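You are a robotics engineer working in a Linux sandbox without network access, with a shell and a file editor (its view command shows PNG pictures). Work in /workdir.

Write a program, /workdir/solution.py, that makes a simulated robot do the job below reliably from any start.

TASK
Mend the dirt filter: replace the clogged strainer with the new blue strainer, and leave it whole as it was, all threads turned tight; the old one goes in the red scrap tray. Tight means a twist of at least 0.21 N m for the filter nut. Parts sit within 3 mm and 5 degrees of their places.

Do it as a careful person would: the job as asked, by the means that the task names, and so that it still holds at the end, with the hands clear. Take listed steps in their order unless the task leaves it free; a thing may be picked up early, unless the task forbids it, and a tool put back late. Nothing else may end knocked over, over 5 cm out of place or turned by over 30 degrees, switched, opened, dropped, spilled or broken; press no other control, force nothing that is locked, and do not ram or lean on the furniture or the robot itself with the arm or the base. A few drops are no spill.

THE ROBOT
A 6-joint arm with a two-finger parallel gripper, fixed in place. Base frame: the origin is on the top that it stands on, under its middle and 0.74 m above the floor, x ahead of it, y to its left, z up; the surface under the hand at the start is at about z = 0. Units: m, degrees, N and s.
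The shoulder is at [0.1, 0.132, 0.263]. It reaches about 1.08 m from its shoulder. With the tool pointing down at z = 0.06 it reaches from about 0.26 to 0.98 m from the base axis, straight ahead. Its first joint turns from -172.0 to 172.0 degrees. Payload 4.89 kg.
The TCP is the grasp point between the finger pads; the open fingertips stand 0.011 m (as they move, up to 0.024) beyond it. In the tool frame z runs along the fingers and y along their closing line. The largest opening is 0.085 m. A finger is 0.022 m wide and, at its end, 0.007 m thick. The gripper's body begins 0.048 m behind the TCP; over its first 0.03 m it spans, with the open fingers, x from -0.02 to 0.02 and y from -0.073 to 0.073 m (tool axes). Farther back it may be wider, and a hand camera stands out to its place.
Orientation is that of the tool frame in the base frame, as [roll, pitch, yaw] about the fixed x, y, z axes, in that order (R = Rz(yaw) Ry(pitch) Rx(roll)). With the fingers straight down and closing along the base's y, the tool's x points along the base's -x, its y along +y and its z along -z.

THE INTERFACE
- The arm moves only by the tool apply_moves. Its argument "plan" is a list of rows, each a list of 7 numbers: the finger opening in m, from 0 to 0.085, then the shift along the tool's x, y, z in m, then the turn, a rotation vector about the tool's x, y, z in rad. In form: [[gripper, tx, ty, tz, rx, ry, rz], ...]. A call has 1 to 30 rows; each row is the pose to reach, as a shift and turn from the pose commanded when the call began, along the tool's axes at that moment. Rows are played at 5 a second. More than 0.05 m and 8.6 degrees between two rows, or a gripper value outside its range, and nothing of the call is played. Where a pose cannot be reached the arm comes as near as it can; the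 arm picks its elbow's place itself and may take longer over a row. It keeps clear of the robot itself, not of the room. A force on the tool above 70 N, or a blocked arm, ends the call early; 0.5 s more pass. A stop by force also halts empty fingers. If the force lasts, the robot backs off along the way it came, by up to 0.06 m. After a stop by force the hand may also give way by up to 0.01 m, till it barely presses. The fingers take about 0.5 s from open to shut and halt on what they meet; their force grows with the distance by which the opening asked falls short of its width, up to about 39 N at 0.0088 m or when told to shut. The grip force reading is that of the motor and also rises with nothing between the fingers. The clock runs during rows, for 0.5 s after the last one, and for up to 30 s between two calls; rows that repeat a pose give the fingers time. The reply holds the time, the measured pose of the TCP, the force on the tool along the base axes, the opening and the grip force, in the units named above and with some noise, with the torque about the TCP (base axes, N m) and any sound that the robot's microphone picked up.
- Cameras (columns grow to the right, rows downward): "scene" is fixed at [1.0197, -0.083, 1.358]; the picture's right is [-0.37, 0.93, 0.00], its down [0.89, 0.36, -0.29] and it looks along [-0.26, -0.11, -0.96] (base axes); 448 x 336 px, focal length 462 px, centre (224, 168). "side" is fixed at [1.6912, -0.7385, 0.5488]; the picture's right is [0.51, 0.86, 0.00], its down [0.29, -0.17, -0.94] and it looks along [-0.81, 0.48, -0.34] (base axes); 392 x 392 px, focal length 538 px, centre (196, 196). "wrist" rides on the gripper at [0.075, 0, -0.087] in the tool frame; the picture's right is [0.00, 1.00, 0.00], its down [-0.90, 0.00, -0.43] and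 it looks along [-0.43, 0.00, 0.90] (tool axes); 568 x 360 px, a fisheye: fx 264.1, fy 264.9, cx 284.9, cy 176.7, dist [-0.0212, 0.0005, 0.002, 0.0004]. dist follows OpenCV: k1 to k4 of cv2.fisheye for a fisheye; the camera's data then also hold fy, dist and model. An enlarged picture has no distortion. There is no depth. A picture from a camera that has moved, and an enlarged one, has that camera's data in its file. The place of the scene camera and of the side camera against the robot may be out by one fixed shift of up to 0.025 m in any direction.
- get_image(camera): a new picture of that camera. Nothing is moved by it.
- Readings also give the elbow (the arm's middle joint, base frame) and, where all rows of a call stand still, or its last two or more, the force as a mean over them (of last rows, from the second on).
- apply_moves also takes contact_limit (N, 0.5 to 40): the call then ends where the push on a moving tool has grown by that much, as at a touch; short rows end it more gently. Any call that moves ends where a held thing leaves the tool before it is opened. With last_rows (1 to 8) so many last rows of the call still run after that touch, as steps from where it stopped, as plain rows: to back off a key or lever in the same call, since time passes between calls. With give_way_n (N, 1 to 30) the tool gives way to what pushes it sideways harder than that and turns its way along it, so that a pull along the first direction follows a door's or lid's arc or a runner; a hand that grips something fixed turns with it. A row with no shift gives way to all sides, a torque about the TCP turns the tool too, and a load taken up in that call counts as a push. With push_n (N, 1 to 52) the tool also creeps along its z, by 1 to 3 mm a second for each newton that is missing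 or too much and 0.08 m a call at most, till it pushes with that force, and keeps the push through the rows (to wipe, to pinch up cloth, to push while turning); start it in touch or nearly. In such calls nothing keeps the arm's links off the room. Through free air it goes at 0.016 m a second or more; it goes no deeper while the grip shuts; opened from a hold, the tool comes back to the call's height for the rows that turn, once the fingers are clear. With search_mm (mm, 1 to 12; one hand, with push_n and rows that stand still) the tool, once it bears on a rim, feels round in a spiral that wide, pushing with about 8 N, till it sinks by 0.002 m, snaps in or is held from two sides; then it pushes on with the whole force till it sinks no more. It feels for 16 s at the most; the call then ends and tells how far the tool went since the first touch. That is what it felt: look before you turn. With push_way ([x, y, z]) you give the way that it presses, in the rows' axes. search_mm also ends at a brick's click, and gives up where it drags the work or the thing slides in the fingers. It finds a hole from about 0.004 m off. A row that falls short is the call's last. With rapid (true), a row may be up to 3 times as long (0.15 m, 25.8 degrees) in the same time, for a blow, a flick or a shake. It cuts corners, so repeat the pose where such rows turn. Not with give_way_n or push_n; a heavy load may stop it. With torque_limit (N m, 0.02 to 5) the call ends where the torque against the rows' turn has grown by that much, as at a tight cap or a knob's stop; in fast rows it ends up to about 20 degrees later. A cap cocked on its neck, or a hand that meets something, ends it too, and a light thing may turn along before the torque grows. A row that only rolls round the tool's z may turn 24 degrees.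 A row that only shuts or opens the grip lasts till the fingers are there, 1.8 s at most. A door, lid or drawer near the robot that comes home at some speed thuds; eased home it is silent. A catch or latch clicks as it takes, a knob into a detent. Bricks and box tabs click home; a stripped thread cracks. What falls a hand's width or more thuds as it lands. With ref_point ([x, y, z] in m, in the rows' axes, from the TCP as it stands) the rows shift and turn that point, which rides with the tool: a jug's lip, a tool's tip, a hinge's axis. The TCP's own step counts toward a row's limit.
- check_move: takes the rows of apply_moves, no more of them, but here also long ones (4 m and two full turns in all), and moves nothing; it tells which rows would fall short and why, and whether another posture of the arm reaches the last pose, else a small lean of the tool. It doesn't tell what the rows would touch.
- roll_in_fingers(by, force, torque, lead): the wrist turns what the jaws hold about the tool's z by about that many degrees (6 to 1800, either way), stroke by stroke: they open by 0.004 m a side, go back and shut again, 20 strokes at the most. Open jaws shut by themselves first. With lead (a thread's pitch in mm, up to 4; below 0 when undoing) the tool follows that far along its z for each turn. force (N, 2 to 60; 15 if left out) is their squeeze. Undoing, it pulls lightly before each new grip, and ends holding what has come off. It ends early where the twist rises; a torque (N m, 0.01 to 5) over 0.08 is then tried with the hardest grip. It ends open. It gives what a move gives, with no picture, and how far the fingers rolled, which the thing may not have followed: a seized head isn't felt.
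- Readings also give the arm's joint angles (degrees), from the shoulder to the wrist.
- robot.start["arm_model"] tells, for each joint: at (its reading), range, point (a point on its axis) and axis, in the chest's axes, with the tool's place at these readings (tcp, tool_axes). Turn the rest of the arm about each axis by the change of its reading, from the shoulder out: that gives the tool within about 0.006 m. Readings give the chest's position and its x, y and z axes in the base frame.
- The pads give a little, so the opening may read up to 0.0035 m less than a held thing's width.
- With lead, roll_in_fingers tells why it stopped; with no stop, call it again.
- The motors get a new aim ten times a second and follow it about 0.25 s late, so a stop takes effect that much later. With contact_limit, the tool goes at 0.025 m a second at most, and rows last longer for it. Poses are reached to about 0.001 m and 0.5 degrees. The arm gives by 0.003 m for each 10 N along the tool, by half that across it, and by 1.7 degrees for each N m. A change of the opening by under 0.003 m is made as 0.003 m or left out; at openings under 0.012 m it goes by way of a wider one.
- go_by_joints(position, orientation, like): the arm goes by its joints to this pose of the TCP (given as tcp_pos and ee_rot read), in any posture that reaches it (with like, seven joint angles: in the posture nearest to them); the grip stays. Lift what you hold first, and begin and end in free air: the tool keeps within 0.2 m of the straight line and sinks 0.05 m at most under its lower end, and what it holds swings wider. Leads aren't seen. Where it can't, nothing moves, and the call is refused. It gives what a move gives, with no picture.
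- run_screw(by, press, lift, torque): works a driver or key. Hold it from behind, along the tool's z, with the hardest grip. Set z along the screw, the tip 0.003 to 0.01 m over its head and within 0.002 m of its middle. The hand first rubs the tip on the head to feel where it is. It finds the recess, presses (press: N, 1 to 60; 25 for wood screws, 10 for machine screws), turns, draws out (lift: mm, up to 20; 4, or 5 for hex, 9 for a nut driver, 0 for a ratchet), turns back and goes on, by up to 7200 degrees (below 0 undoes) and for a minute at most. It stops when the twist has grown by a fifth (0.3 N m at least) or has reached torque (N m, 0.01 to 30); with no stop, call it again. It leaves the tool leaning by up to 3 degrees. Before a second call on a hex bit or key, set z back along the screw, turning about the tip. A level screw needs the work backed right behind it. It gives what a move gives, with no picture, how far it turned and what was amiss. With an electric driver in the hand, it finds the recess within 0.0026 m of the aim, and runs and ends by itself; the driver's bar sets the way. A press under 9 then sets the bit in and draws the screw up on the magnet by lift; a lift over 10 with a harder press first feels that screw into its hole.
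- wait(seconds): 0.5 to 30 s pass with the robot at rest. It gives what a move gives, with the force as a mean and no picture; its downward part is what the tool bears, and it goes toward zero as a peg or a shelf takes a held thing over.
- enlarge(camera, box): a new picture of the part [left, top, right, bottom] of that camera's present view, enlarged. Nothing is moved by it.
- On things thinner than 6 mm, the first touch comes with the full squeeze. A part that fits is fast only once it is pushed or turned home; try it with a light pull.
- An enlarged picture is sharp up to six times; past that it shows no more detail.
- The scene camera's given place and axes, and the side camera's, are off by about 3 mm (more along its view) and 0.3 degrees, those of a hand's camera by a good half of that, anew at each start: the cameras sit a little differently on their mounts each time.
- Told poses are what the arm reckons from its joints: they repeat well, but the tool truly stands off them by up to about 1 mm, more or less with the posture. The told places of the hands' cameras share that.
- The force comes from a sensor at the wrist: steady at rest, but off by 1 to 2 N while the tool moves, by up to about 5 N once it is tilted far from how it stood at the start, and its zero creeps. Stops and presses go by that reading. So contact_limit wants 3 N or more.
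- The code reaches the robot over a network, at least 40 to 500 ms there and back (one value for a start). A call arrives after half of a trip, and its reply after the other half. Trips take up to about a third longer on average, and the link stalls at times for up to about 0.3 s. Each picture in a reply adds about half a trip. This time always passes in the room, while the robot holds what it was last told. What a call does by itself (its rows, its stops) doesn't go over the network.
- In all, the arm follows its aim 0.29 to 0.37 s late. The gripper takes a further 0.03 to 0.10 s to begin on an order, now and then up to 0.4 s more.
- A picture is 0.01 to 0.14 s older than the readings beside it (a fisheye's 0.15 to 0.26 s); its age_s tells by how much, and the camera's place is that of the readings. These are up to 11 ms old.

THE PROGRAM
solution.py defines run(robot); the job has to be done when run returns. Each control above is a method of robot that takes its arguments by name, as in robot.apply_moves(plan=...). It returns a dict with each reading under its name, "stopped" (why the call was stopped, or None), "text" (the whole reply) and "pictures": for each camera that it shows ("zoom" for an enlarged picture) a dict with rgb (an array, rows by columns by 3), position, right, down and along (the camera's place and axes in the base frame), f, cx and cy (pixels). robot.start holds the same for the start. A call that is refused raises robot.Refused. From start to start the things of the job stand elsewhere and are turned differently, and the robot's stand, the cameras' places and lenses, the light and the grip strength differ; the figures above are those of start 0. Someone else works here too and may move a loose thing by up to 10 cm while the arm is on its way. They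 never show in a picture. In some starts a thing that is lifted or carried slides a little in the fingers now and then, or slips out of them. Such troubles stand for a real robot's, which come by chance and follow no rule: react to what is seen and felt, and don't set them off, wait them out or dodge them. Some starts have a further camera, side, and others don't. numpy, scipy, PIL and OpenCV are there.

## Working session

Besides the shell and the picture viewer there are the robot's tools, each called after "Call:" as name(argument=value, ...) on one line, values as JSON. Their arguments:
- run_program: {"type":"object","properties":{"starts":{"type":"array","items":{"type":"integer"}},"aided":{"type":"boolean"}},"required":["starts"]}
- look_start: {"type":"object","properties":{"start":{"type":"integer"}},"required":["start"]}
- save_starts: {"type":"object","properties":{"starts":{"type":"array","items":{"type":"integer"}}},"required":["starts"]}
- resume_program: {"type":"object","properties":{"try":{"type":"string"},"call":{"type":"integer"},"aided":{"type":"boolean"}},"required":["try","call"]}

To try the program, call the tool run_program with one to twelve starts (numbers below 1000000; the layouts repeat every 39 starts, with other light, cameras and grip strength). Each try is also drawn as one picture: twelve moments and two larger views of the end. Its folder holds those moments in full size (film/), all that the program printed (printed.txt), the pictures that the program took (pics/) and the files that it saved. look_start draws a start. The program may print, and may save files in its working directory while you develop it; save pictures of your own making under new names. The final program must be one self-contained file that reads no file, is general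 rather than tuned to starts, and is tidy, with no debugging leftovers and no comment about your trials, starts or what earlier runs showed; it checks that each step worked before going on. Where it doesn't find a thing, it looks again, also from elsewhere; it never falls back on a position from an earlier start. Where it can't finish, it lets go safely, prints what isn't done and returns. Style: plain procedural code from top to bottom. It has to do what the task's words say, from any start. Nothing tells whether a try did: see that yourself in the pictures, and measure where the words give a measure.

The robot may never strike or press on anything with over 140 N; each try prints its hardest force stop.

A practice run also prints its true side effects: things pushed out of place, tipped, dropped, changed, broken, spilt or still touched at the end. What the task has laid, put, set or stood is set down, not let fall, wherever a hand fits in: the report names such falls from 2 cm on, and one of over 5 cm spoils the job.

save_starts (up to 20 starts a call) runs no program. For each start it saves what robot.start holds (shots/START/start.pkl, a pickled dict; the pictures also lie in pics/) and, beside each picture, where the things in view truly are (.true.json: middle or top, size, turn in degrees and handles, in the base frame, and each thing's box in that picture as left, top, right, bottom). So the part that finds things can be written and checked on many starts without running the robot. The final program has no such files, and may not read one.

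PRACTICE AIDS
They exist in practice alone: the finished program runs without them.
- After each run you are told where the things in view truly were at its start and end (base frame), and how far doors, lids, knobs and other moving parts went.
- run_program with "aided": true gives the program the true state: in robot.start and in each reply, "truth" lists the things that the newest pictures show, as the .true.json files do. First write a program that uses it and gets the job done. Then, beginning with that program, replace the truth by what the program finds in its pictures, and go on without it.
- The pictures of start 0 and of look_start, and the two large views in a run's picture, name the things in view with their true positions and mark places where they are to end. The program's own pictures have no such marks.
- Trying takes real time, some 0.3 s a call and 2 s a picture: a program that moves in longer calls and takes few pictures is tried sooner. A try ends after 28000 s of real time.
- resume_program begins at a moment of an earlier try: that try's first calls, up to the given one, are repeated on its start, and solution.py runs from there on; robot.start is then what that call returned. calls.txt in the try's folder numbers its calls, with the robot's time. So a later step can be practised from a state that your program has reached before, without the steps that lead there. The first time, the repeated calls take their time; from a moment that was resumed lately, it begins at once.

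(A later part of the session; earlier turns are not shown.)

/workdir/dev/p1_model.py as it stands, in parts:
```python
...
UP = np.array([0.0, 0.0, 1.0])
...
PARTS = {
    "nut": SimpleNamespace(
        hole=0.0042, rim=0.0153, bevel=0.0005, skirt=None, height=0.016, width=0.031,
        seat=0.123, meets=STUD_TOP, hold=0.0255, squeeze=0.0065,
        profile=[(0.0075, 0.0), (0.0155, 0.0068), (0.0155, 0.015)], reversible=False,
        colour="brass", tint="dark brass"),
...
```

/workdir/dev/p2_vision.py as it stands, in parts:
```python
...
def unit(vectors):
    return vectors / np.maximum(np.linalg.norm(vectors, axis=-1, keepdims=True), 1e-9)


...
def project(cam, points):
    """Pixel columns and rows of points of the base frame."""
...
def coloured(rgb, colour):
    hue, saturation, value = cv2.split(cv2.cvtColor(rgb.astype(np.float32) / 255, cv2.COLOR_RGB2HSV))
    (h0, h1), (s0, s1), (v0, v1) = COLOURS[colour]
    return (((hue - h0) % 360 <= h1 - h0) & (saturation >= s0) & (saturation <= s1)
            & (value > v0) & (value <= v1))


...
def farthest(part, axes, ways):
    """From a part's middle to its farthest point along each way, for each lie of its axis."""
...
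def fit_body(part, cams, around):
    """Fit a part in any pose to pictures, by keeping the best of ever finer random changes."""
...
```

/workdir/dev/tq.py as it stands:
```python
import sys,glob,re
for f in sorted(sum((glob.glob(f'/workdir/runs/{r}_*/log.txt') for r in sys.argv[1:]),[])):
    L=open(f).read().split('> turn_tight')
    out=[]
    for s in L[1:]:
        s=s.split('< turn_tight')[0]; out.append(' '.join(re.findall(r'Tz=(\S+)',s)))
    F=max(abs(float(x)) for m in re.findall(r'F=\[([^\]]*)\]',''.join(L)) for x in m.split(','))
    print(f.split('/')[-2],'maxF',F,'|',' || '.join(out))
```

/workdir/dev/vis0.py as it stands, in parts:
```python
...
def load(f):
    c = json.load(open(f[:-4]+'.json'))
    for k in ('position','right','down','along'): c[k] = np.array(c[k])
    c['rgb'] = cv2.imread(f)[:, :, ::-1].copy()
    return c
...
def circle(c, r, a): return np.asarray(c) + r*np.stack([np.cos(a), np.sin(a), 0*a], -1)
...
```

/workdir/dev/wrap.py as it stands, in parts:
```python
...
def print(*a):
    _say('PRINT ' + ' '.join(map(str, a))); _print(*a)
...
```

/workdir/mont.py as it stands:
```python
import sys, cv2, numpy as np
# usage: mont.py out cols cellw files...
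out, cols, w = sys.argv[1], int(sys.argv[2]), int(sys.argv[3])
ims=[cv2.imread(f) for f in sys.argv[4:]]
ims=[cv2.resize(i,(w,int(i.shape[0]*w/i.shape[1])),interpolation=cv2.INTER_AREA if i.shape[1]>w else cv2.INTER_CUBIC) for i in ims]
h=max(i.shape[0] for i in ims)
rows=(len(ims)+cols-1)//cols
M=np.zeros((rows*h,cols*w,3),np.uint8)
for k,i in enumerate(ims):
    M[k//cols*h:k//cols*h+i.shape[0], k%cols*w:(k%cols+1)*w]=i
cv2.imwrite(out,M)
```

```bash
cd /workdir && ls runs/022_start87 runs/022_start87/pics | head -120; sed -n '/search \[.bowl/,$p' runs/022_start87/log.txt | grep -v "apply_moves\|> move\|< move\|> play\|< play\|wait" | head -120; cat dev/wrap.py; cat dev/brief.py
```

```text
runs/022_start87:
calls.txt
film
film.png
log.txt
pics
printed.txt
replies.pkl
solution.py

runs/022_start87/pics:
000_scene.json
000_scene.png
000_side.json
000_side.png
000_wrist.json
000_wrist.png
004_wrist.json
004_wrist.png
007_zoom.json
007_zoom.png
010_zoom.json
010_zoom.png
014_zoom.json
014_zoom.png
017_zoom.json
017_zoom.png
021_zoom.json
021_zoom.png
024_zoom.json
024_zoom.png
031_wrist.json
031_wrist.png
034_wrist.json
034_wrist.png
038_wrist.json
038_wrist.png
043_wrist.json
043_wrist.png
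084_zoom.json
084_zoom.png
092_zoom.json
092_zoom.png
096_wrist.json
096_wrist.png
101_zoom.json
101_zoom.png
109_zoom.json
109_zoom.png
117_zoom.json
117_zoom.png
121_wrist.json
121_wrist.png
126_zoom.json
126_zoom.png
134_zoom.json
134_zoom.png
142_zoom.json
142_zoom.png
146_wrist.json
146_wrist.png
151_zoom.json
151_zoom.png
159_zoom.json
159_zoom.png
166_zoom.json
166_zoom.png
171_wrist.json
171_wrist.png
175_zoom.json
175_zoom.png
183_wrist.json
183_wrist.png
185_zoom.json
185_zoom.png
193_zoom.json
193_zoom.png
196_wrist.json
196_wrist.png
200_wrist.json
200_wrist.png
203_zoom.json
203_zoom.png
216_zoom.json
216_zoom.png
224_zoom.json
224_zoom.png
231_zoom.json
231_zoom.png
238_zoom.json
238_zoom.png
246_zoom.json
246_zoom.png
255_zoom.json
255_zoom.png
261_zoom.json
261_zoom.png
271_zoom.json
271_zoom.png
275_wrist.json
275_wrist.png
278_zoom.json
278_zoom.png
281_zoom.json
281_zoom.png
285_zoom.json
285_zoom.png
288_zoom.json
288_zoom.png
291_zoom.json
291_zoom.png
294_zoom.json
294_zoom.png
298_zoom.json
298_zoom.png
301_zoom.json
301_zoom.png
304_zoom.json
304_zoom.png
307_wrist.json
> search ['bowl']
  #237 t=308.1 n=7 p=[0.6551, -0.048, 0.3597] r=[-179.9, -0.1, 170.2] j7=-7.7 F=[-0.5, 0.4, -0.7] Tz=-0.02 g=0.0792 ff=0.1 
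  #238 t=309.5 n=3 p=[0.6907, -0.122, 0.3602] r=[-179.9, -0.2, 170.2] j7=-13.2 F=[-0.4, 0.6, 0.0] Tz=-0.01 g=0.0851 ff=0.1 
  #240 get_image {'camera': 'wrist'} 
> see_body ['bowl', array([0.6607, 0.0099, 0.0272])]
  #241 t=312.3 n=4 p=[0.6604, 0.0101, 0.3594] r=[-179.9, 0.2, -179.2] j7=-12.7 F=[-0.3, -0.2, -0.2] Tz=-0.02 g=0.0851 ff=0.1 
  #243 enlarge {'camera': 'wrist', 'box': [243, 62, 325, 144]} 
  #244 t=316.2 n=4 p=[0.6626, -0.1408, 0.3597] r=[179.8, 0.0, 167.9] j7=-13.7 F=[-0.6, 0.9, 0.2] Tz=-0.01 g=0.0851 ff=0.0 
  #246 enlarge {'camera': 'wrist', 'box': [334, 49, 411, 126]} 
  #247 t=321.8 n=8 p=[0.6582, 0.1598, 0.3601] r=[-179.8, -0.1, -166.4] j7=-11.1 F=[-0.3, 0.0, -0.2] Tz=0.0 g=0.0851 ff=0.1 
  #249 enlarge {'camera': 'wrist', 'box': [158, 48, 235, 125]} 
> see_body ['bowl', array([0.6907, 0.0499, 0.0272])]
  #250 t=327.1 n=3 p=[0.6907, 0.0498, 0.3597] r=[179.9, 0.0, -175.9] j7=-11.9 F=[-0.3, 0.4, -0.1] Tz=-0.01 g=0.0851 ff=0.1 
  #252 enlarge {'camera': 'wrist', 'box': [244, 63, 325, 144]} 
  #253 t=330.9 n=4 p=[0.7021, -0.0994, 0.36] r=[179.6, 0.0, 172.2] j7=-13.0 F=[-0.6, 0.7, -0.2] Tz=-0.02 g=0.0851 ff=0.0 
  #255 enlarge {'camera': 'wrist', 'box': [333, 49, 410, 126]} 
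> see_body ['bowl', array([ 0.6382, -0.0351,  0.0272])]
  #256 t=335.4 n=3 p=[0.6384, -0.0352, 0.3594] r=[-179.9, 0.1, 176.8] j7=-13.6 F=[0.0, 0.2, -0.2] Tz=-0.01 g=0.0851 ff=0.2 
  #258 enlarge {'camera': 'wrist', 'box': [244, 62, 326, 144]} 
> see_body ['bowl', array([ 0.7057, -0.0126,  0.0272])]
  #259 t=338.7 n=2 p=[0.7055, -0.0124, 0.3599] r=[-179.9, -0.1, 178.7] j7=-11.7 F=[-0.7, 0.1, -0.2] Tz=-0.01 g=0.0851 ff=0.2 
  #261 enlarge {'camera': 'wrist', 'box': [244, 62, 326, 144]} 
  #262 t=342.4 n=4 p=[0.7031, -0.1631, 0.3599] r=[179.7, 0.2, 167.1] j7=-13.1 F=[0.1, 0.5, 0.0] Tz=-0.01 g=0.0851 ff=0.1 
  #264 enlarge {'camera': 'wrist', 'box': [333, 49, 410, 126]} 
  #265 t=347.9 n=8 p=[0.7084, 0.1381, 0.3597] r=[-179.7, -0.1, -169.0] j7=-10.6 F=[-0.2, 0.2, -0.1] Tz=-0.01 g=0.0851 ff=0.1 
  #267 enlarge {'camera': 'wrist', 'box': [158, 50, 235, 127]} 
  #268 t=354.1 n=6 p=[0.5191, 0.0598, 0.3597] r=[-179.9, -0.2, -173.2] j7=-16.1 F=[0.1, 0.7, -0.4] Tz=0.0 g=0.0851 ff=0.1 
  #270 get_image {'camera': 'wrist'} 
  #271 t=357.1 n=5 p=[0.3758, -0.0671, 0.3594] r=[179.9, 0.2, 169.8] j7=-26.5 F=[-0.3, 0.4, 0.4] Tz=-0.01 g=0.0851 ff=0.0 
  #273 get_image {'camera': 'wrist'} 
> see_body ['bowl', array([ 0.494 , -0.0876,  0.08  ])]
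  #274 t=360.0 n=4 p=[0.4945, -0.0877, 0.3601] r=[-179.9, 0.0, 169.8] j7=-18.8 F=[-0.6, 0.1, 0.1] Tz=-0.01 g=0.0851 ff=0.1 
  #276 enlarge {'camera': 'wrist', 'box': [239, 63, 330, 154]} 
  #277 t=363.7 n=4 p=[0.4677, -0.2355, 0.3593] r=[179.9, 0.1, 153.3] j7=-19.9 F=[0.2, 0.6, 0.1] Tz=-0.02 g=0.0851 ff=0.1 
  #279 enlarge {'camera': 'wrist', 'box': [342, 43, 424, 125]} 
  #280 t=369.1 n=8 p=[0.5201, 0.0607, 0.3592] r=[-180.0, 0.0, -173.4] j7=-15.9 F=[0.3, 0.4, -0.1] Tz=0.01 g=0.0851 ff=0.1 
  #282 enlarge {'camera': 'wrist', 'box': [142, 40, 230, 128]} 
> see_body ['bowl', array([ 0.7532, -0.3126,  0.0272])]
  #283 t=375.7 n=11 p=[0.7532, -0.3127, 0.3595] r=[180.0, -0.3, 157.3] j7=-11.7 F=[-0.6, 0.6, 0.0] Tz=-0.01 g=0.0851 ff=0.0 
  #285 enlarge {'camera': 'wrist', 'box': [247, 67, 322, 142]} 
> see_body ['bowl', array([ 0.4957, -0.095 ,  0.0272])]
  #286 t=380.3 n=9 p=[0.4956, -0.0952, 0.3593] r=[-179.9, 0.1, 169.1] j7=-18.9 F=[0.1, 0.3, 0.0] Tz=-0.01 g=0.0851 ff=0.0 
  #288 enlarge {'camera': 'wrist', 'box': [245, 63, 325, 143]} 
  #289 t=383.9 n=4 p=[0.4674, -0.2429, 0.3599] r=[-180.0, -0.1, 152.6] j7=-19.8 F=[0.2, 0.9, 0.3] Tz=-0.01 g=0.0851 ff=0.2 
  #291 enlarge {'camera': 'wrist', 'box': [336, 45, 408, 117]} 
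> see_body ['bowl', array([ 0.5493, -0.1086,  0.0272])]
  #292 t=388.2 n=4 p=[0.5495, -0.1088, 0.3598] r=[-180.0, -0.2, 168.9] j7=-16.9 F=[-0.6, 0.3, 0.2] Tz=-0.01 g=0.0851 ff=0.1 
  #294 enlarge {'camera': 'wrist', 'box': [244, 64, 324, 144]} 
  #295 t=391.8 n=4 p=[0.5195, -0.256, 0.3599] r=[179.9, -0.2, 154.2] j7=-18.0 F=[0.3, 0.9, 0.4] Tz=0.0 g=0.0851 ff=0.1 
  #297 enlarge {'camera': 'wrist', 'box': [336, 48, 409, 121]} 
  #298 t=397.2 n=8 p=[0.5788, 0.0388, 0.3594] r=[180.0, 0.2, -176.3] j7=-14.4 F=[-0.2, -0.3, -0.2] Tz=-0.01 g=0.0851 ff=0.0 
  #300 enlarge {'camera': 'wrist', 'box': [158, 44, 236, 122]} 
> see_body ['bowl', array([0.4968, 0.0639, 0.0272])]
  #301 t=402.9 n=3 p=[0.4969, 0.064, 0.3597] r=[-179.9, 0.0, -172.8] j7=-16.5 F=[-0.1, 0.1, 0.0] Tz=-0.01 g=0.0851 ff=0.0 
  #303 enlarge {'camera': 'wrist', 'box': [244, 63, 325, 144]} 
  #304 t=407.3 n=7 p=[0.6915, -0.1223, 0.3596] r=[180.0, -0.1, 170.1] j7=-13.0 F=[-0.4, -0.2, -0.1] Tz=0.0 g=0.0851 ff=0.2 
  #306 get_image {'camera': 'wrist'} 
> see_body ['bowl', array([0.6597, 0.0098, 0.0272])]
  #307 t=410.2 n=4 p=[0.6597, 0.0096, 0.3599] r=[-179.7, 0.1, -179.4] j7=-12.5 F=[-0.5, -0.2, -0.3] Tz=-0.01 g=0.0851 ff=0.1 
  #309 enlarge {'camera': 'wrist', 'box': [244, 62, 326, 144]} 
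  #310 t=414.1 n=4 p=[0.662, -0.14, 0.3601] r=[179.7, 0.0, 168.2] j7=-13.9 F=[-0.3, 1.0, 0.0] Tz=-0.01 g=0.0851 ff=0.0 
  #312 enlarge {'camera': 'wrist', 'box': [333, 49, 410, 126]} 
  #313 t=419.8 n=8 p=[0.6577, 0.1598, 0.3596] r=[-179.9, 0.1, -166.5] j7=-11.0 F=[-0.6, 0.5, -0.1] Tz=-0.01 g=0.0851 ff=0.1 
  #315 enlarge {'camera': 'wrist', 'box': [157, 48, 234, 125]} 
> see_body ['bowl', array([0.6822, 0.0548, 0.0272])]
  #316 t=425.6 n=3 p=[0.6823, 0.0544, 0.3603] r=[179.9, 0.1, -175.4] j7=-12.1 F=[-0.4, 0.8, 0.3] Tz=-0.01 g=0.0851 ff=0.0 
  #318 enlarge {'camera': 'wrist', 'box': [244, 63, 325, 144]} 
> see_body ['bowl', array([ 0.7047, -0.0127,  0.0272])]
  #319 t=429.0 n=2 p=[0.705, -0.0126, 0.3597] r=[179.9, -0.2, 179.0] j7=-12.2 F=[-0.6, 1.0, 0.2] Tz=0.0 g=0.0851 ff=0.1 
  #321 enlarge {'camera': 'wrist', 'box': [243, 63, 325, 145]} 
  #322 t=432.7 n=4 p=[0.7021, -0.1631, 0.3599] r=[179.6, 0.0, 167.1] j7=-13.2 F=[-0.2, 0.2, 0.1] Tz=-0.02 g=0.0851 ff=0.1 
  #324 enlarge {'camera': 'wrist', 'box': [333, 49, 410, 126]} 
  #325 t=438.1 n=8 p=[0.7073, 0.1376, 0.3594] r=[-179.5, 0.0, -168.9] j7=-10.6 F=[0.1, -0.2, 0.3] Tz=-0.01 g=0.0851 ff=0.0 
  #327 enlarge {'camera': 'wrist', 'box': [159, 49, 236, 126]} 
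> see_body ['bowl', array([ 0.6372, -0.0352,  0.0272])]
  #328 t=443.9 n=5 p=[0.6374, -0.0351, 0.3594] r=[-180.0, 0.1, 176.9] j7=-13.8 F=[0.1, 0.4, 0.6] Tz=-0.01 g=0.0851 ff=0.0 
  #330 enlarge {'camera': 'wrist', 'box': [244, 62, 326, 144]} 
  #331 t=447.4 n=4 p=[0.6286, -0.1849, 0.3594] r=[-179.9, -0.1, 163.8] j7=-14.7 F=[-0.3, 0.4, 0.1] Tz=-0.01 g=0.0851 ff=0.1 
  #333 enlarge {'camera': 'wrist', 'box': [335, 49, 411, 125]} 
  #334 t=452.6 n=7 p=[0.5202, 0.0608, 0.36] r=[-179.8, -0.1, -173.4] j7=-15.8 F=[0.1, -0.5, 0.3] Tz=-0.01 g=0.0851 ff=0.0 
  #336 get_image {'camera': 'wrist'} 
  #337 t=455.6 n=5 p=[0.3762, -0.0663, 0.3599] r=[179.9, 0.2, 169.8] j7=-26.3 F=[0.3, 0.1, -0.3] Tz=-0.01 g=0.0851 ff=0.1 
  #339 get_image {'camera': 'wrist'} 
> see_body ['bowl', array([ 0.494 , -0.0876,  0.08  ])]
  #340 t=458.2 n=3 p=[0.4944, -0.0874, 0.3593] r=[-179.9, -0.1, 169.8] j7=-18.7 F=[-0.4, 0.1, -0.1] Tz=0.0 g=0.0851 ff=0.1 
  #342 enlarge {'camera': 'wrist', 'box': [239, 64, 330, 155]} 
  #343 t=461.8 n=4 p=[0.4678, -0.2356, 0.3599] r=[179.9, 0.0, 153.5] j7=-20.1 F=[0.1, 1.0, 0.2] Tz=-0.02 g=0.0851 ff=0.1 
  #345 enlarge {'camera': 'wrist', 'box': [342, 43, 424, 125]} 
  #346 t=467.2 n=8 p=[0.5201, 0.0608, 0.3595] r=[-179.9, -0.1, -173.5] j7=-15.7 F=[-0.4, -0.1, -0.1] Tz=-0.01 g=0.0851 ff=0.0 
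  #348 enlarge {'camera': 'wrist', 'box': [142, 41, 230, 129]} 
> see_body ['bowl', array([ 0.7547, -0.3127,  0.0272])]
  #349 t=474.1 n=12 p=[0.7549, -0.3131, 0.3593] r=[179.7, -0.2, 157.5] j7=-12.0 F=[-0.2, 0.6, -0.2] Tz=0.0 g=0.0851 ff=0.0 
  #351 enlarge {'camera': 'wrist', 'box': [246, 66, 322, 142]} 
> see_body ['bowl', array([ 0.4966, -0.0949,  0.0272])]
  #352 t=478.8 n=9 p=[0.4963, -0.0951, 0.3598] r=[-180.0, 0.1, 169.1] j7=-18.9 F=[0.4, -0.2, -0.5] Tz=-0.03 g=0.0851 ff=0.1 
  #354 enlarge {'camera': 'wrist', 'box': [245, 64, 325, 144]} 
  #355 t=482.6 n=4 p=[0.4683, -0.2424, 0.3596] r=[-180.0, -0.1, 152.9] j7=-20.0 F=[-0.4, 0.3, 0.1] Tz=0.0 g=0.0851 ff=0.2 
  #357 enlarge {'camera': 'wrist', 'box': [337, 46, 409, 118]} 
  #358 t=488.1 n=8 p=[0.5252, 0.0528, 0.3599] r=[-179.8, 0.1, -174.6] j7=-15.4 F=[-0.3, -0.2, 0.1] Tz=-0.01 g=0.0851 ff=0.2 
  #360 enlarge {'camera': 'wrist', 'box': [159, 42, 237, 120]} 
> see_body ['bowl', array([0.5066, 0.0701, 0.0272])]
  #361 t=493.1 n=1 p=[0.5073, 0.0699, 0.3591] r=[-179.8, 0.1, -172.1] j7=-16.1 F=[0.1, 0.1, -0.2] Tz=-0.01 g=0.0851 ff=0.1 
  #363 enlarge {'camera': 'wrist', 'box': [244, 62, 325, 143]} 
> see_body ['bowl', array([ 0.5495, -0.1075,  0.0272])]
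  #364 t=497.0 n=5 p=[0.5493, -0.1079, 0.3601] r=[179.9, -0.2, 168.8] j7=-16.8 F=[0.1, 0.5, -0.5] Tz=-0.01 g=0.0851 ff=0.0 
  #366 enlarge {'camera': 'wrist', 'box': [244, 64, 324, 144]} 
  #367 t=500.7 n=4 p=[0.5208, -0.255, 0.3595] r=[179.9, -0.2, 153.8] j7=-17.5 F=[0.0, 0.8, 0.1] Tz=0.0 g=0.0851 ff=0.1 
  #369 enlarge {'camera': 'wrist', 'box': [336, 47, 409, 120]} 
  #370 t=506.3 n=8 p=[0.5781, 0.0405, 0.3596] r=[-180.0, 0.1, -176.2] j7=-14.3 F=[-0.4, -0.1, 0.0] Tz=-0.01 g=0.0851 ff=0.1 
  #372 enlarge {'camera': 'wrist', 'box': [157, 44, 235, 122]} 
  #373 t=511.8 n=3 p=[0.6549, -0.0479, 0.3596] r=[179.8, 0.0, 176.2] j7=-13.9 F=[-0.6, 1.2, 0.1] Tz=0.0 g=0.0851 ff=0.1 
  #375 get_image {'camera': 'wrist'} 
> spot_upright ['bowl', array([ 0.6552, -0.0481,  0.    ])]
  #377 enlarge {'camera': 'wrist', 'box': [356, 192, 416, 252]} 
    ring None
  #379 enlarge {'camera': 'wrist', 'box': [157, 193, 217, 253]} 
    ring None
  #381 enlarge {'camera': 'wrist', 'box': [285, 77, 347, 139]} 
    ring None
  #383 enlarge {'camera': 'wrist', 'box': [233, 0, 299, 66]} 


# ================= development logging (not part of the final program)
import functools as _ft, pickle as _pk, traceback as _tb
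np.set_printoptions(precision=4, suppress=True, linewidth=220)
_LOG = []; _REC = []; _REPLAY = None; _HOOKS = {}
def _say(s):
    _LOG.append(s)
def _pack(r):
    if isinstance(r, Exception): return ('refused', str(r))
    return dict(r, pictures={k: dict(c, rgb=cv2.imencode('.png', c['rgb'])[1]) for k, c in r.get('pictures', {}).items()})
def _unpack(r):
    return dict(r, pictures={k: dict(c, rgb=cv2.imdecode(c['rgb'], 1)) for k, c in r['pictures'].items()})
class _Proxy:
    def __init__(self, robot):
        self._r = robot; self.start = robot.start; self.Refused = robot.Refused; self.n = 0; self.truth = {}; self.old = []
        if _REPLAY:
            self.old = _pk.load(open(_REPLAY[0], 'rb'))[:_REPLAY[1] + 1]
            self.start = _unpack(self.old[0][1])
        _REC.append(('start', _pack(self.start)))
    def __getattr__(self, k):
        f = getattr(self._r, k)
        def call(**kw):
            if self.n + 1 < len(self.old):
                name, r = self.old[self.n + 1]
                assert name == k, (self.n + 1, name, k)
                r = _unpack(r)
            else:
                try:
                    r = f(**kw)
                except self._r.Refused as e:
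                    _say(f'REFUSED {k} {e}'); raise
            self.n += 1
            _REC.append((k, _pack(r)))
            if k == 'check_move':
                _say(f"  #{self.n} check {r['text']}")
            elif k in ('enlarge', 'get_image'):
                tr = [(t['name'], t.get('centre', t.get('top')), t.get('tilt')) for t in r.get('truth', [])]
                ch = [t for t in tr if self.truth.get(t[0]) != t]; self.truth.update({t[0]: t for t in tr})
                _say(f"  #{self.n} {k} {kw} {ch or ''}")
            else:
                ex = [l for l in r['text'].split('\n') if l.split(':')[0] not in ('time','tcp_pos','ee_rot','contact_force','torque','finger_gap','finger_force','joint angles','elbow','chest position','chest axes','mean force') and not l.startswith('joints allow')]
                if k != 'wait': _say(f"  #{self.n} t={r['time']} n={len(kw.get('plan', []))} p={r['tcp_pos']} r={r['ee_rot']} j7={r['joint angles'][-1]} F={r.get('mean force', r['contact_force'])} Tz={r['torque'][2]} g={r['finger_gap']} ff={r['finger_force']} {ex or ''}")
            return r
        return call
def _trace(name):
    f = globals()[name]
    @_ft.wraps(f)
    def g(bot, *a, **k):
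        args = [x.__name__ if callable(x) else x for x in a if isinstance(x, (str, np.ndarray, float)) or callable(x)]
        _say(f'> {name} {args}')
        try:
            r = f(bot, *a, **k)
        except Exception as e:
            _say(f'! {name}: {type(e).__name__} {e}'); raise
        extra = {'check_grasp': lambda: vars(bot.grasp), 'calibrate': lambda: (bot.mount*1000, bot.places['nut'])}.get(name, str)()
        if r is not None or extra: _say(f'< {name} {r} {extra}')
        return r
    globals()[name] = g
for _n in _TRACED:
    if _n in globals(): _trace(_n)
_mr = measure_ring
def measure_ring(*a, **k):
    r = _mr(*a, **k); _say(f'    ring {None if r is None else (r.top, np.round(np.degrees(r.axis[:2]),1), round(r.quality,2))}'); return r
_print = print
def print(*a):
    _say('PRINT ' + ' '.join(map(str, a))); _print(*a)
_run = run
def run(robot):
    try:
        _run(_Proxy(robot))
    except Exception:
        _say(_tb.format_exc()); raise
    finally:
        open('log.txt', 'w').write('\n'.join(_LOG) + '\n')
        _pk.dump(_REC, open('replies.pkl', 'wb'))
import sys,re
L=open(sys.argv[1]+'/log.txt').read().split('\n'); t=0; none=0; out=[]
lo,hi=(float(sys.argv[2]),float(sys.argv[3])) if len(sys.argv)>2 else (0,1e9)
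for i,l in enumerate(L):
    m=re.search(r' t=([\d.]+)',l)
    if m: t=float(m.group(1))
    if not lo<=t<=hi: continue
    if l.startswith('> see_body'): none+=1
    if re.match(r'(< see_body|< search|PRINT|> search|> set_right|! (grip|turn|carry)|< see_in_place|< spot_up)',l):
        l=re.sub(r'array|namespace|np.float64|\s\s+',' ',l); l=re.sub(r'(\d\.\d{3})\d+',r'\1',l)
        print(f'{i} t={t:.0f} [{none}]',l[:170]); none=0
```

```bash
cd /workdir && python3 dev/tq.py 022; grep -il crack runs/022*/log.txt; python3 dev/brief.py runs/022_start85
```

```text
022_start125 maxF 9.4 | -0.02 0.19 0.26 0.35 0.35 0.45 -0.02
022_start85 maxF 8.5 | -0.05 -0.07 0.09 0.1 0.13 0.15 0.23 0.23 0.34 0.41 -0.01
022_start86 maxF 8.3 | -0.06 0.05 0.07 0.09 0.11 0.09 0.1 0.25 0.28 0.38 0.41 -0.01
022_start87 maxF 6.08 | 
022_start88 maxF 8.9 | -0.02 -0.02 -0.02 -0.02 -0.15 0.03 0.4 0.58 -0.03
022_start89 maxF 8.9 | -0.01 -0.02 0.1 0.29 0.31 0.48 -0.01
022_start90 maxF 7.3 | -0.09 0.16 0.24 0.26 0.37 0.4 0.41 -0.02
022_start91 maxF 7.7 | -0.02 -0.06 0.19 0.23 0.37 0.39 -0.03
022_start92 maxF 6.3 | 0.02 0.0 -0.09 0.08 0.15 0.16 0.21 0.26 0.31 0.36 0.44 0.02
022_start93 maxF 7.0 | 0.0 -0.04 0.18 0.19 0.13 0.05 -0.05 -0.01 || -0.01 0.13 0.17 0.37 0.49 0.01
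022_start94 maxF 8.0 | -0.01 -0.1 0.15 0.25 0.29 0.35 0.38 0.54 0.0
022_start95 maxF 8.8 | 0.0 0.0 -0.15 -0.12 0.11 0.33 0.56 0.0
8 t=5 [0] < spot_upright [0.001 0.543 0.129] 
85 t=147 [0] < see_in_place [-0.142 0.616 0.000] 
98 t=158 [0] < see_in_place [0.001 0.543 0.114] 
124 t=178 [0] < see_in_place [-0.076 0.684 0. ] 
137 t=189 [0] < see_in_place [0.001 0.543 0.046] 
163 t=211 [0] < see_in_place [0.013 0.715 0.000] 
176 t=222 [0] < see_in_place [0.001 0.543 0.092] 
202 t=243 [0] < see_in_place [0.154 0.592 0.000] 
217 t=257 [0] < see_in_place [0.001 0.543 0.046] 
243 t=282 [0] < see_in_place [0.273 0.863 0.004] 
249 t=286 [0] > search ['blue strainer']
258 t=293 [0] < spot_upright [-0.064 0.333 0.004] 
259 t=293 [0] < search  (middle= ([-0.064 , 0.333, 0.027]), axis= ([0., 0., 1.])) 
269 t=305 [0] < see_in_place [-0.064 0.333 0.004] 
302 t=340 [0] < see_in_place [0.154 0.591 0.000] 
316 t=353 [0] > search ['ring magnet']
336 t=400 [2] < see_body  (middle= ([0.167, 0.534, 0.005]), axis= ([ 0.001 , -0.081, 0.996]), quality=0.909) 
337 t=400 [0] < search  (middle= ([0.167, 0.534, 0.005]), axis= ([ 0.001 , -0.081, 0.996]), quality=0.909) 
344 t=410 [0] < see_in_place [0.167 0.534 0.000] 
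347 t=410 [0] PRINT the fingers did not close on the ring magnet; trying again
356 t=416 [0] < see_in_place [0.167 0.534 0.000] 
390 t=450 [0] < see_in_place [0.013 0.715 0.000] 
422 t=482 [0] < see_in_place [-0.076 0.684 -0.000] 
454 t=511 [0] < see_in_place [-0.142 0.616 0.001 ] 
529 t=643 [0] < see_in_place [0.273 0.863 0.004] 
536 t=654 [0] PRINT Done: the blue strainer is in, the nut is tight and the clogged strainer is in the scrap tray.
```

```bash
cd /workdir && P=runs/022_start87/pics; python3 mont.py /tmp/m.png 4 360 $P/275_wrist.png $P/278_zoom.png $P/281_zoom.png $P/285_zoom.png; cat dev/drops.py; cat dev/t19.py
```

```text
import pickle,glob,numpy as np
def load():
    out=[]
    for f in sorted(glob.glob('/workdir/runs/014_start*/drops.pkl')):
        for e in pickle.load(open(f,'rb')):
            e['run']=f.split('/')[-2][9:]; out.append(e)
    return out
import sys,time; sys.path.insert(0,'/workdir/dev')
from drops import *
exec(''.join(open('/workdir/dev/'+f).read() for f in 'p1_model.py p2_vision.py p3_motion.py p4_find.py p4b_fallen.py p5_job.py'.split()))
class Got(Exception): pass
def fly(bot,p): bot.aim_axes=pointing_down(inward_yaw(p))
def cheapest(bot,options): raise Got(sorted(options,key=lambda o:o.cost))
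tiles=[]
for e in [e for e in load() if e['truth'] and e['truth']['centre'][2]>-0.01]:
    if not __import__('os').path.exists(f"/workdir/runs/014_start{e['run']}/replies.pkl"): continue
    rec=pickle.load(open(f"/workdir/runs/014_start{e['run']}/replies.pkl",'rb'))
    w=[r['pictures']['wrist'] for k,r in rec if k=='get_image' and 'wrist' in r['pictures']]
    sv=[(None,dict(c,rgb=cv2.imdecode(c['rgb'],1))) for c in w[:2]]
    name=e['name']; part=PARTS[name]; z=[c for k,c in e['views'] if k=='zoom']; c=np.array(e['truth']['centre'])
    body=fit_body(part,z,c)
    bot=SimpleNamespace(survey=sv,stud=np.array(e['stud'][:2]),places={name:c,'x':None},failed_grips=[],column=np.array([0.06,0]))
    bot.places={name:c,('nut' if name!='nut' else 'bowl'):np.array([5,5,0.])}
    roomy=has_room(bot,name,body.middle)
    try: grip_body(bot,name,body,roomy)
    except Got as g: o=g.args[0][0]
    lean=np.degrees(np.arcsin(o.axes[2,0]))
    print(f"{name:17s}{e['run']} tilt {e['truth']['tilt']:4d} d {distance(c,bot.stud):.2f} r {distance(c,bot.column):.2f} roomy {roomy!s:5} cost {o.cost:.2f} lean {lean:.0f} width {o.width}")
    if not roomy:
        cam=[c for k,c in e['views'] if k=='wide'][-1]
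        rgb,pl=top_view(cam,point(c,0.0),0.16,0.001); rgb=np.ascontiguousarray(rgb[...,::-1])
        for p in hand_points(o.target,o.axes,o.gap):
            cv2.circle(rgb,tuple(np.int32((p[:2]-c[:2])*1000+160).tolist()),0,(0,0,255) if p[2]<o.target[2]+0.01 else (0,255,255))
        cv2.putText(rgb,f"{name[:6]} {e['run']} {o.cost:.1f}",(4,14),0,0.5,(255,0,255),1)
        tiles.append(rgb)
while len(tiles)%6: tiles.append(tiles[0]*0)
cv2.imwrite('/tmp/t19.png',np.vstack([np.hstack(tiles[i:i+6]) for i in range(0,len(tiles),6)]))
```

View /tmp/m.png

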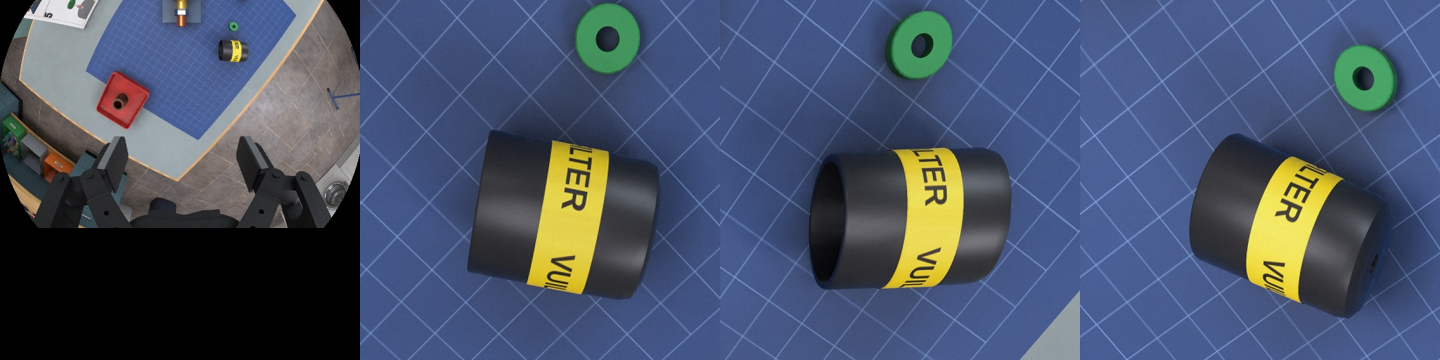

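```bash
cd /workdir && cat > dev/t24.py <<'EOF'
import sys,time,pickle; sys.path.insert(0,'/workdir/dev')
exec(''.join(open('/workdir/dev/'+f).read() for f in 'p1_model.py p2_vision.py p3_motion.py p4_find.py p4b_fallen.py p5_job.py'.split()))
np.set_printoptions(precision=4,suppress=True)
rec=pickle.load(open('/workdir/runs/022_start87/replies.pkl','rb'))
def cam(n):
    c=rec[n][1]['pictures']['zoom']; return dict(c,rgb=cv2.imdecode(c['rgb'],1))
part=PARTS['bowl']; tiles=[]
for ns,around in (((243,246,249),[0.6607, 0.0099, 0.0272]),((309,312,315),[0.6597, 0.0098, 0.0272])):
    cams=[]
    for n in ns:
        cams.append(cam(n)); b=fit_body(part,cams,np.array(around))
        print(n,b.middle,b.axis,round(b.quality,2), b.middle[2]+farthest(part,b.axis,-UP)[2])
    for c in cams:
        im=c['rgb'].copy(); m=coloured(im,part.tint); im[m]=im[m]//2+np.uint8([0,100,0])
        sight=b.middle-c['position']
        ways = Rotation.from_rotvec(np.outer(np.arange(36) * np.pi / 18, unit(sight))).apply(unit(np.cross(sight, [1, 0, 0])))
        for u,v in zip(*project(c,b.middle+farthest(part,b.axis,ways))): cv2.circle(im,(int(u),int(v)),2,(255,0,0),-1)
        tiles.append(cv2.resize(im,(400,400))[...,::-1])
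cv2.imwrite('/tmp/m.png',np.vstack([np.hstack(tiles[:3]),np.hstack(tiles[3:])]))
EOF
python3 dev/t24.py
```

```text
243 [0.6715 0.0156 0.0137] [-0.1883 -0.972   0.1409] 0.64 -0.018339130083175628
246 [0.6683 0.0204 0.0223] [0.2651 0.9641 0.0159] 0.51 -0.005697531530128076
249 [0.6678 0.0193 0.028 ] [0.1946 0.9808 0.0145] 0.39 3.529925365013814e-05
309 [0.6714 0.0154 0.015 ] [-0.1802 -0.9753  0.1275] 0.67 -0.016648855514080473
312 [0.6686 0.0199 0.0247] [ 0.2259  0.9736 -0.0328] 0.48 -0.003622192937914534
315 [0.6592 0.0345 0.0233] [ 0.7591 -0.6382  0.1283] 0.39 -0.00829452073230472
```

View /tmp/m.png

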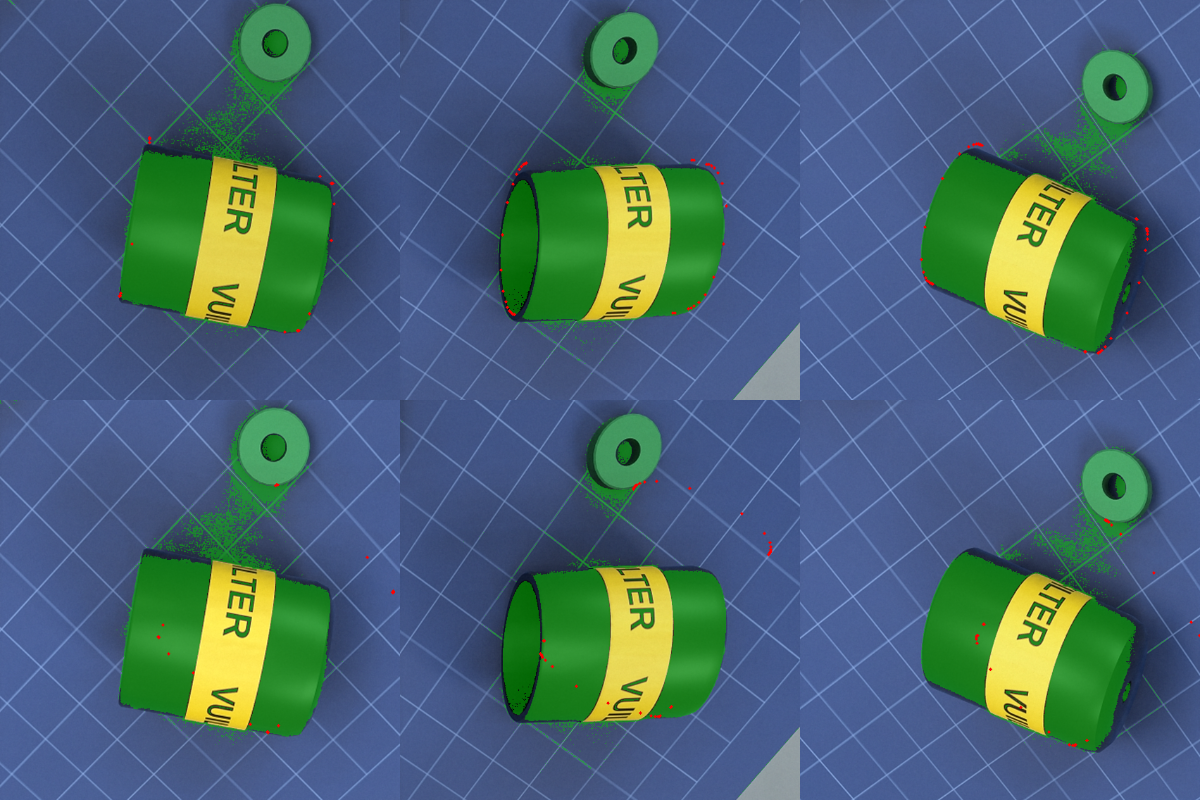

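```bash
cd /workdir && cat > dev/mkbodies.py <<'EOF'
import pickle,glob,re,os,sys,numpy as np,cv2
sys.path.insert(0,'/workdir/dev')
from drops import load
out=[]
for e in load():
    if e['truth'] and e['truth']['centre'][2]>-0.01:
        z=[c for k,c in e['views'] if k=='zoom']
        out.append(dict(run='014_'+e['run'],name=e['name'],around=np.array([*e['truth']['centre'][:2],0.0175])+[0.006,-0.005,0],cams=z,truth=e['truth'],stud=e['stud']))
print(len(out), out[0]['truth'])
for d in sorted(glob.glob('/workdir/runs/01[5-9]_*')+glob.glob('/workdir/runs/02*')):
    if not os.path.exists(d+'/replies.pkl'): continue
    L=open(d+'/log.txt').read().split('\n')
    if not any(l.startswith('> see_body') for l in L): continue
    rec=pickle.load(open(d+'/replies.pkl','rb'))
    for i,l in enumerate(L):
        if l.startswith('> see_body'):
            name,around=eval(l[11:],{'array':np.array}); ns=[]
            for m in L[i+1:]:
                if not m.startswith('  '): break
                if 'get_image' in m: break
                k=re.match(r'\s+#(\d+) enlarge',m)
                if k: ns.append(int(k.group(1)))
            ns=ns[:3]
            if not ns: continue
            cams=[dict(rec[n][1]['pictures']['zoom']) for n in ns]
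            for c in cams: c['rgb']=cv2.imdecode(c['rgb'],1)
            tr={}
            for n in range(max(1,ns[0]-12),ns[-1]+1):
                for t in rec[n][1].get('truth',[]): tr[t['name']]=t
            out.append(dict(run=d.split('/')[-1],name=name,around=around,cams=cams,alltruth=tr,n=ns[0]))
print(len(out)); print({k for e in out for k in e.get('alltruth',{})})
pickle.dump(out,open('/tmp/bodies.pkl','wb'))
EOF
python3 dev/mkbodies.py; nproc
```

```text
46 {'name': 'filter nut', 'centre': [0.46, 0.057, 0.008], 'size': [0.032, 0.032, 0.016], 'yaw': 21.0, 'tilt': 180, 'foot_top_z': [0.0, 0.016]}
100
{'filter bowl', 'seal collar', 'spares tray', 'red scrap tray', 'scrap', 'dirt filter leaflet', 'wide felt board', 'clogged strainer', 'filter nut', 'ring magnet', 'shuffleboard floor', 'filter head', 'long felt board', 'blue strainer'}
2
```

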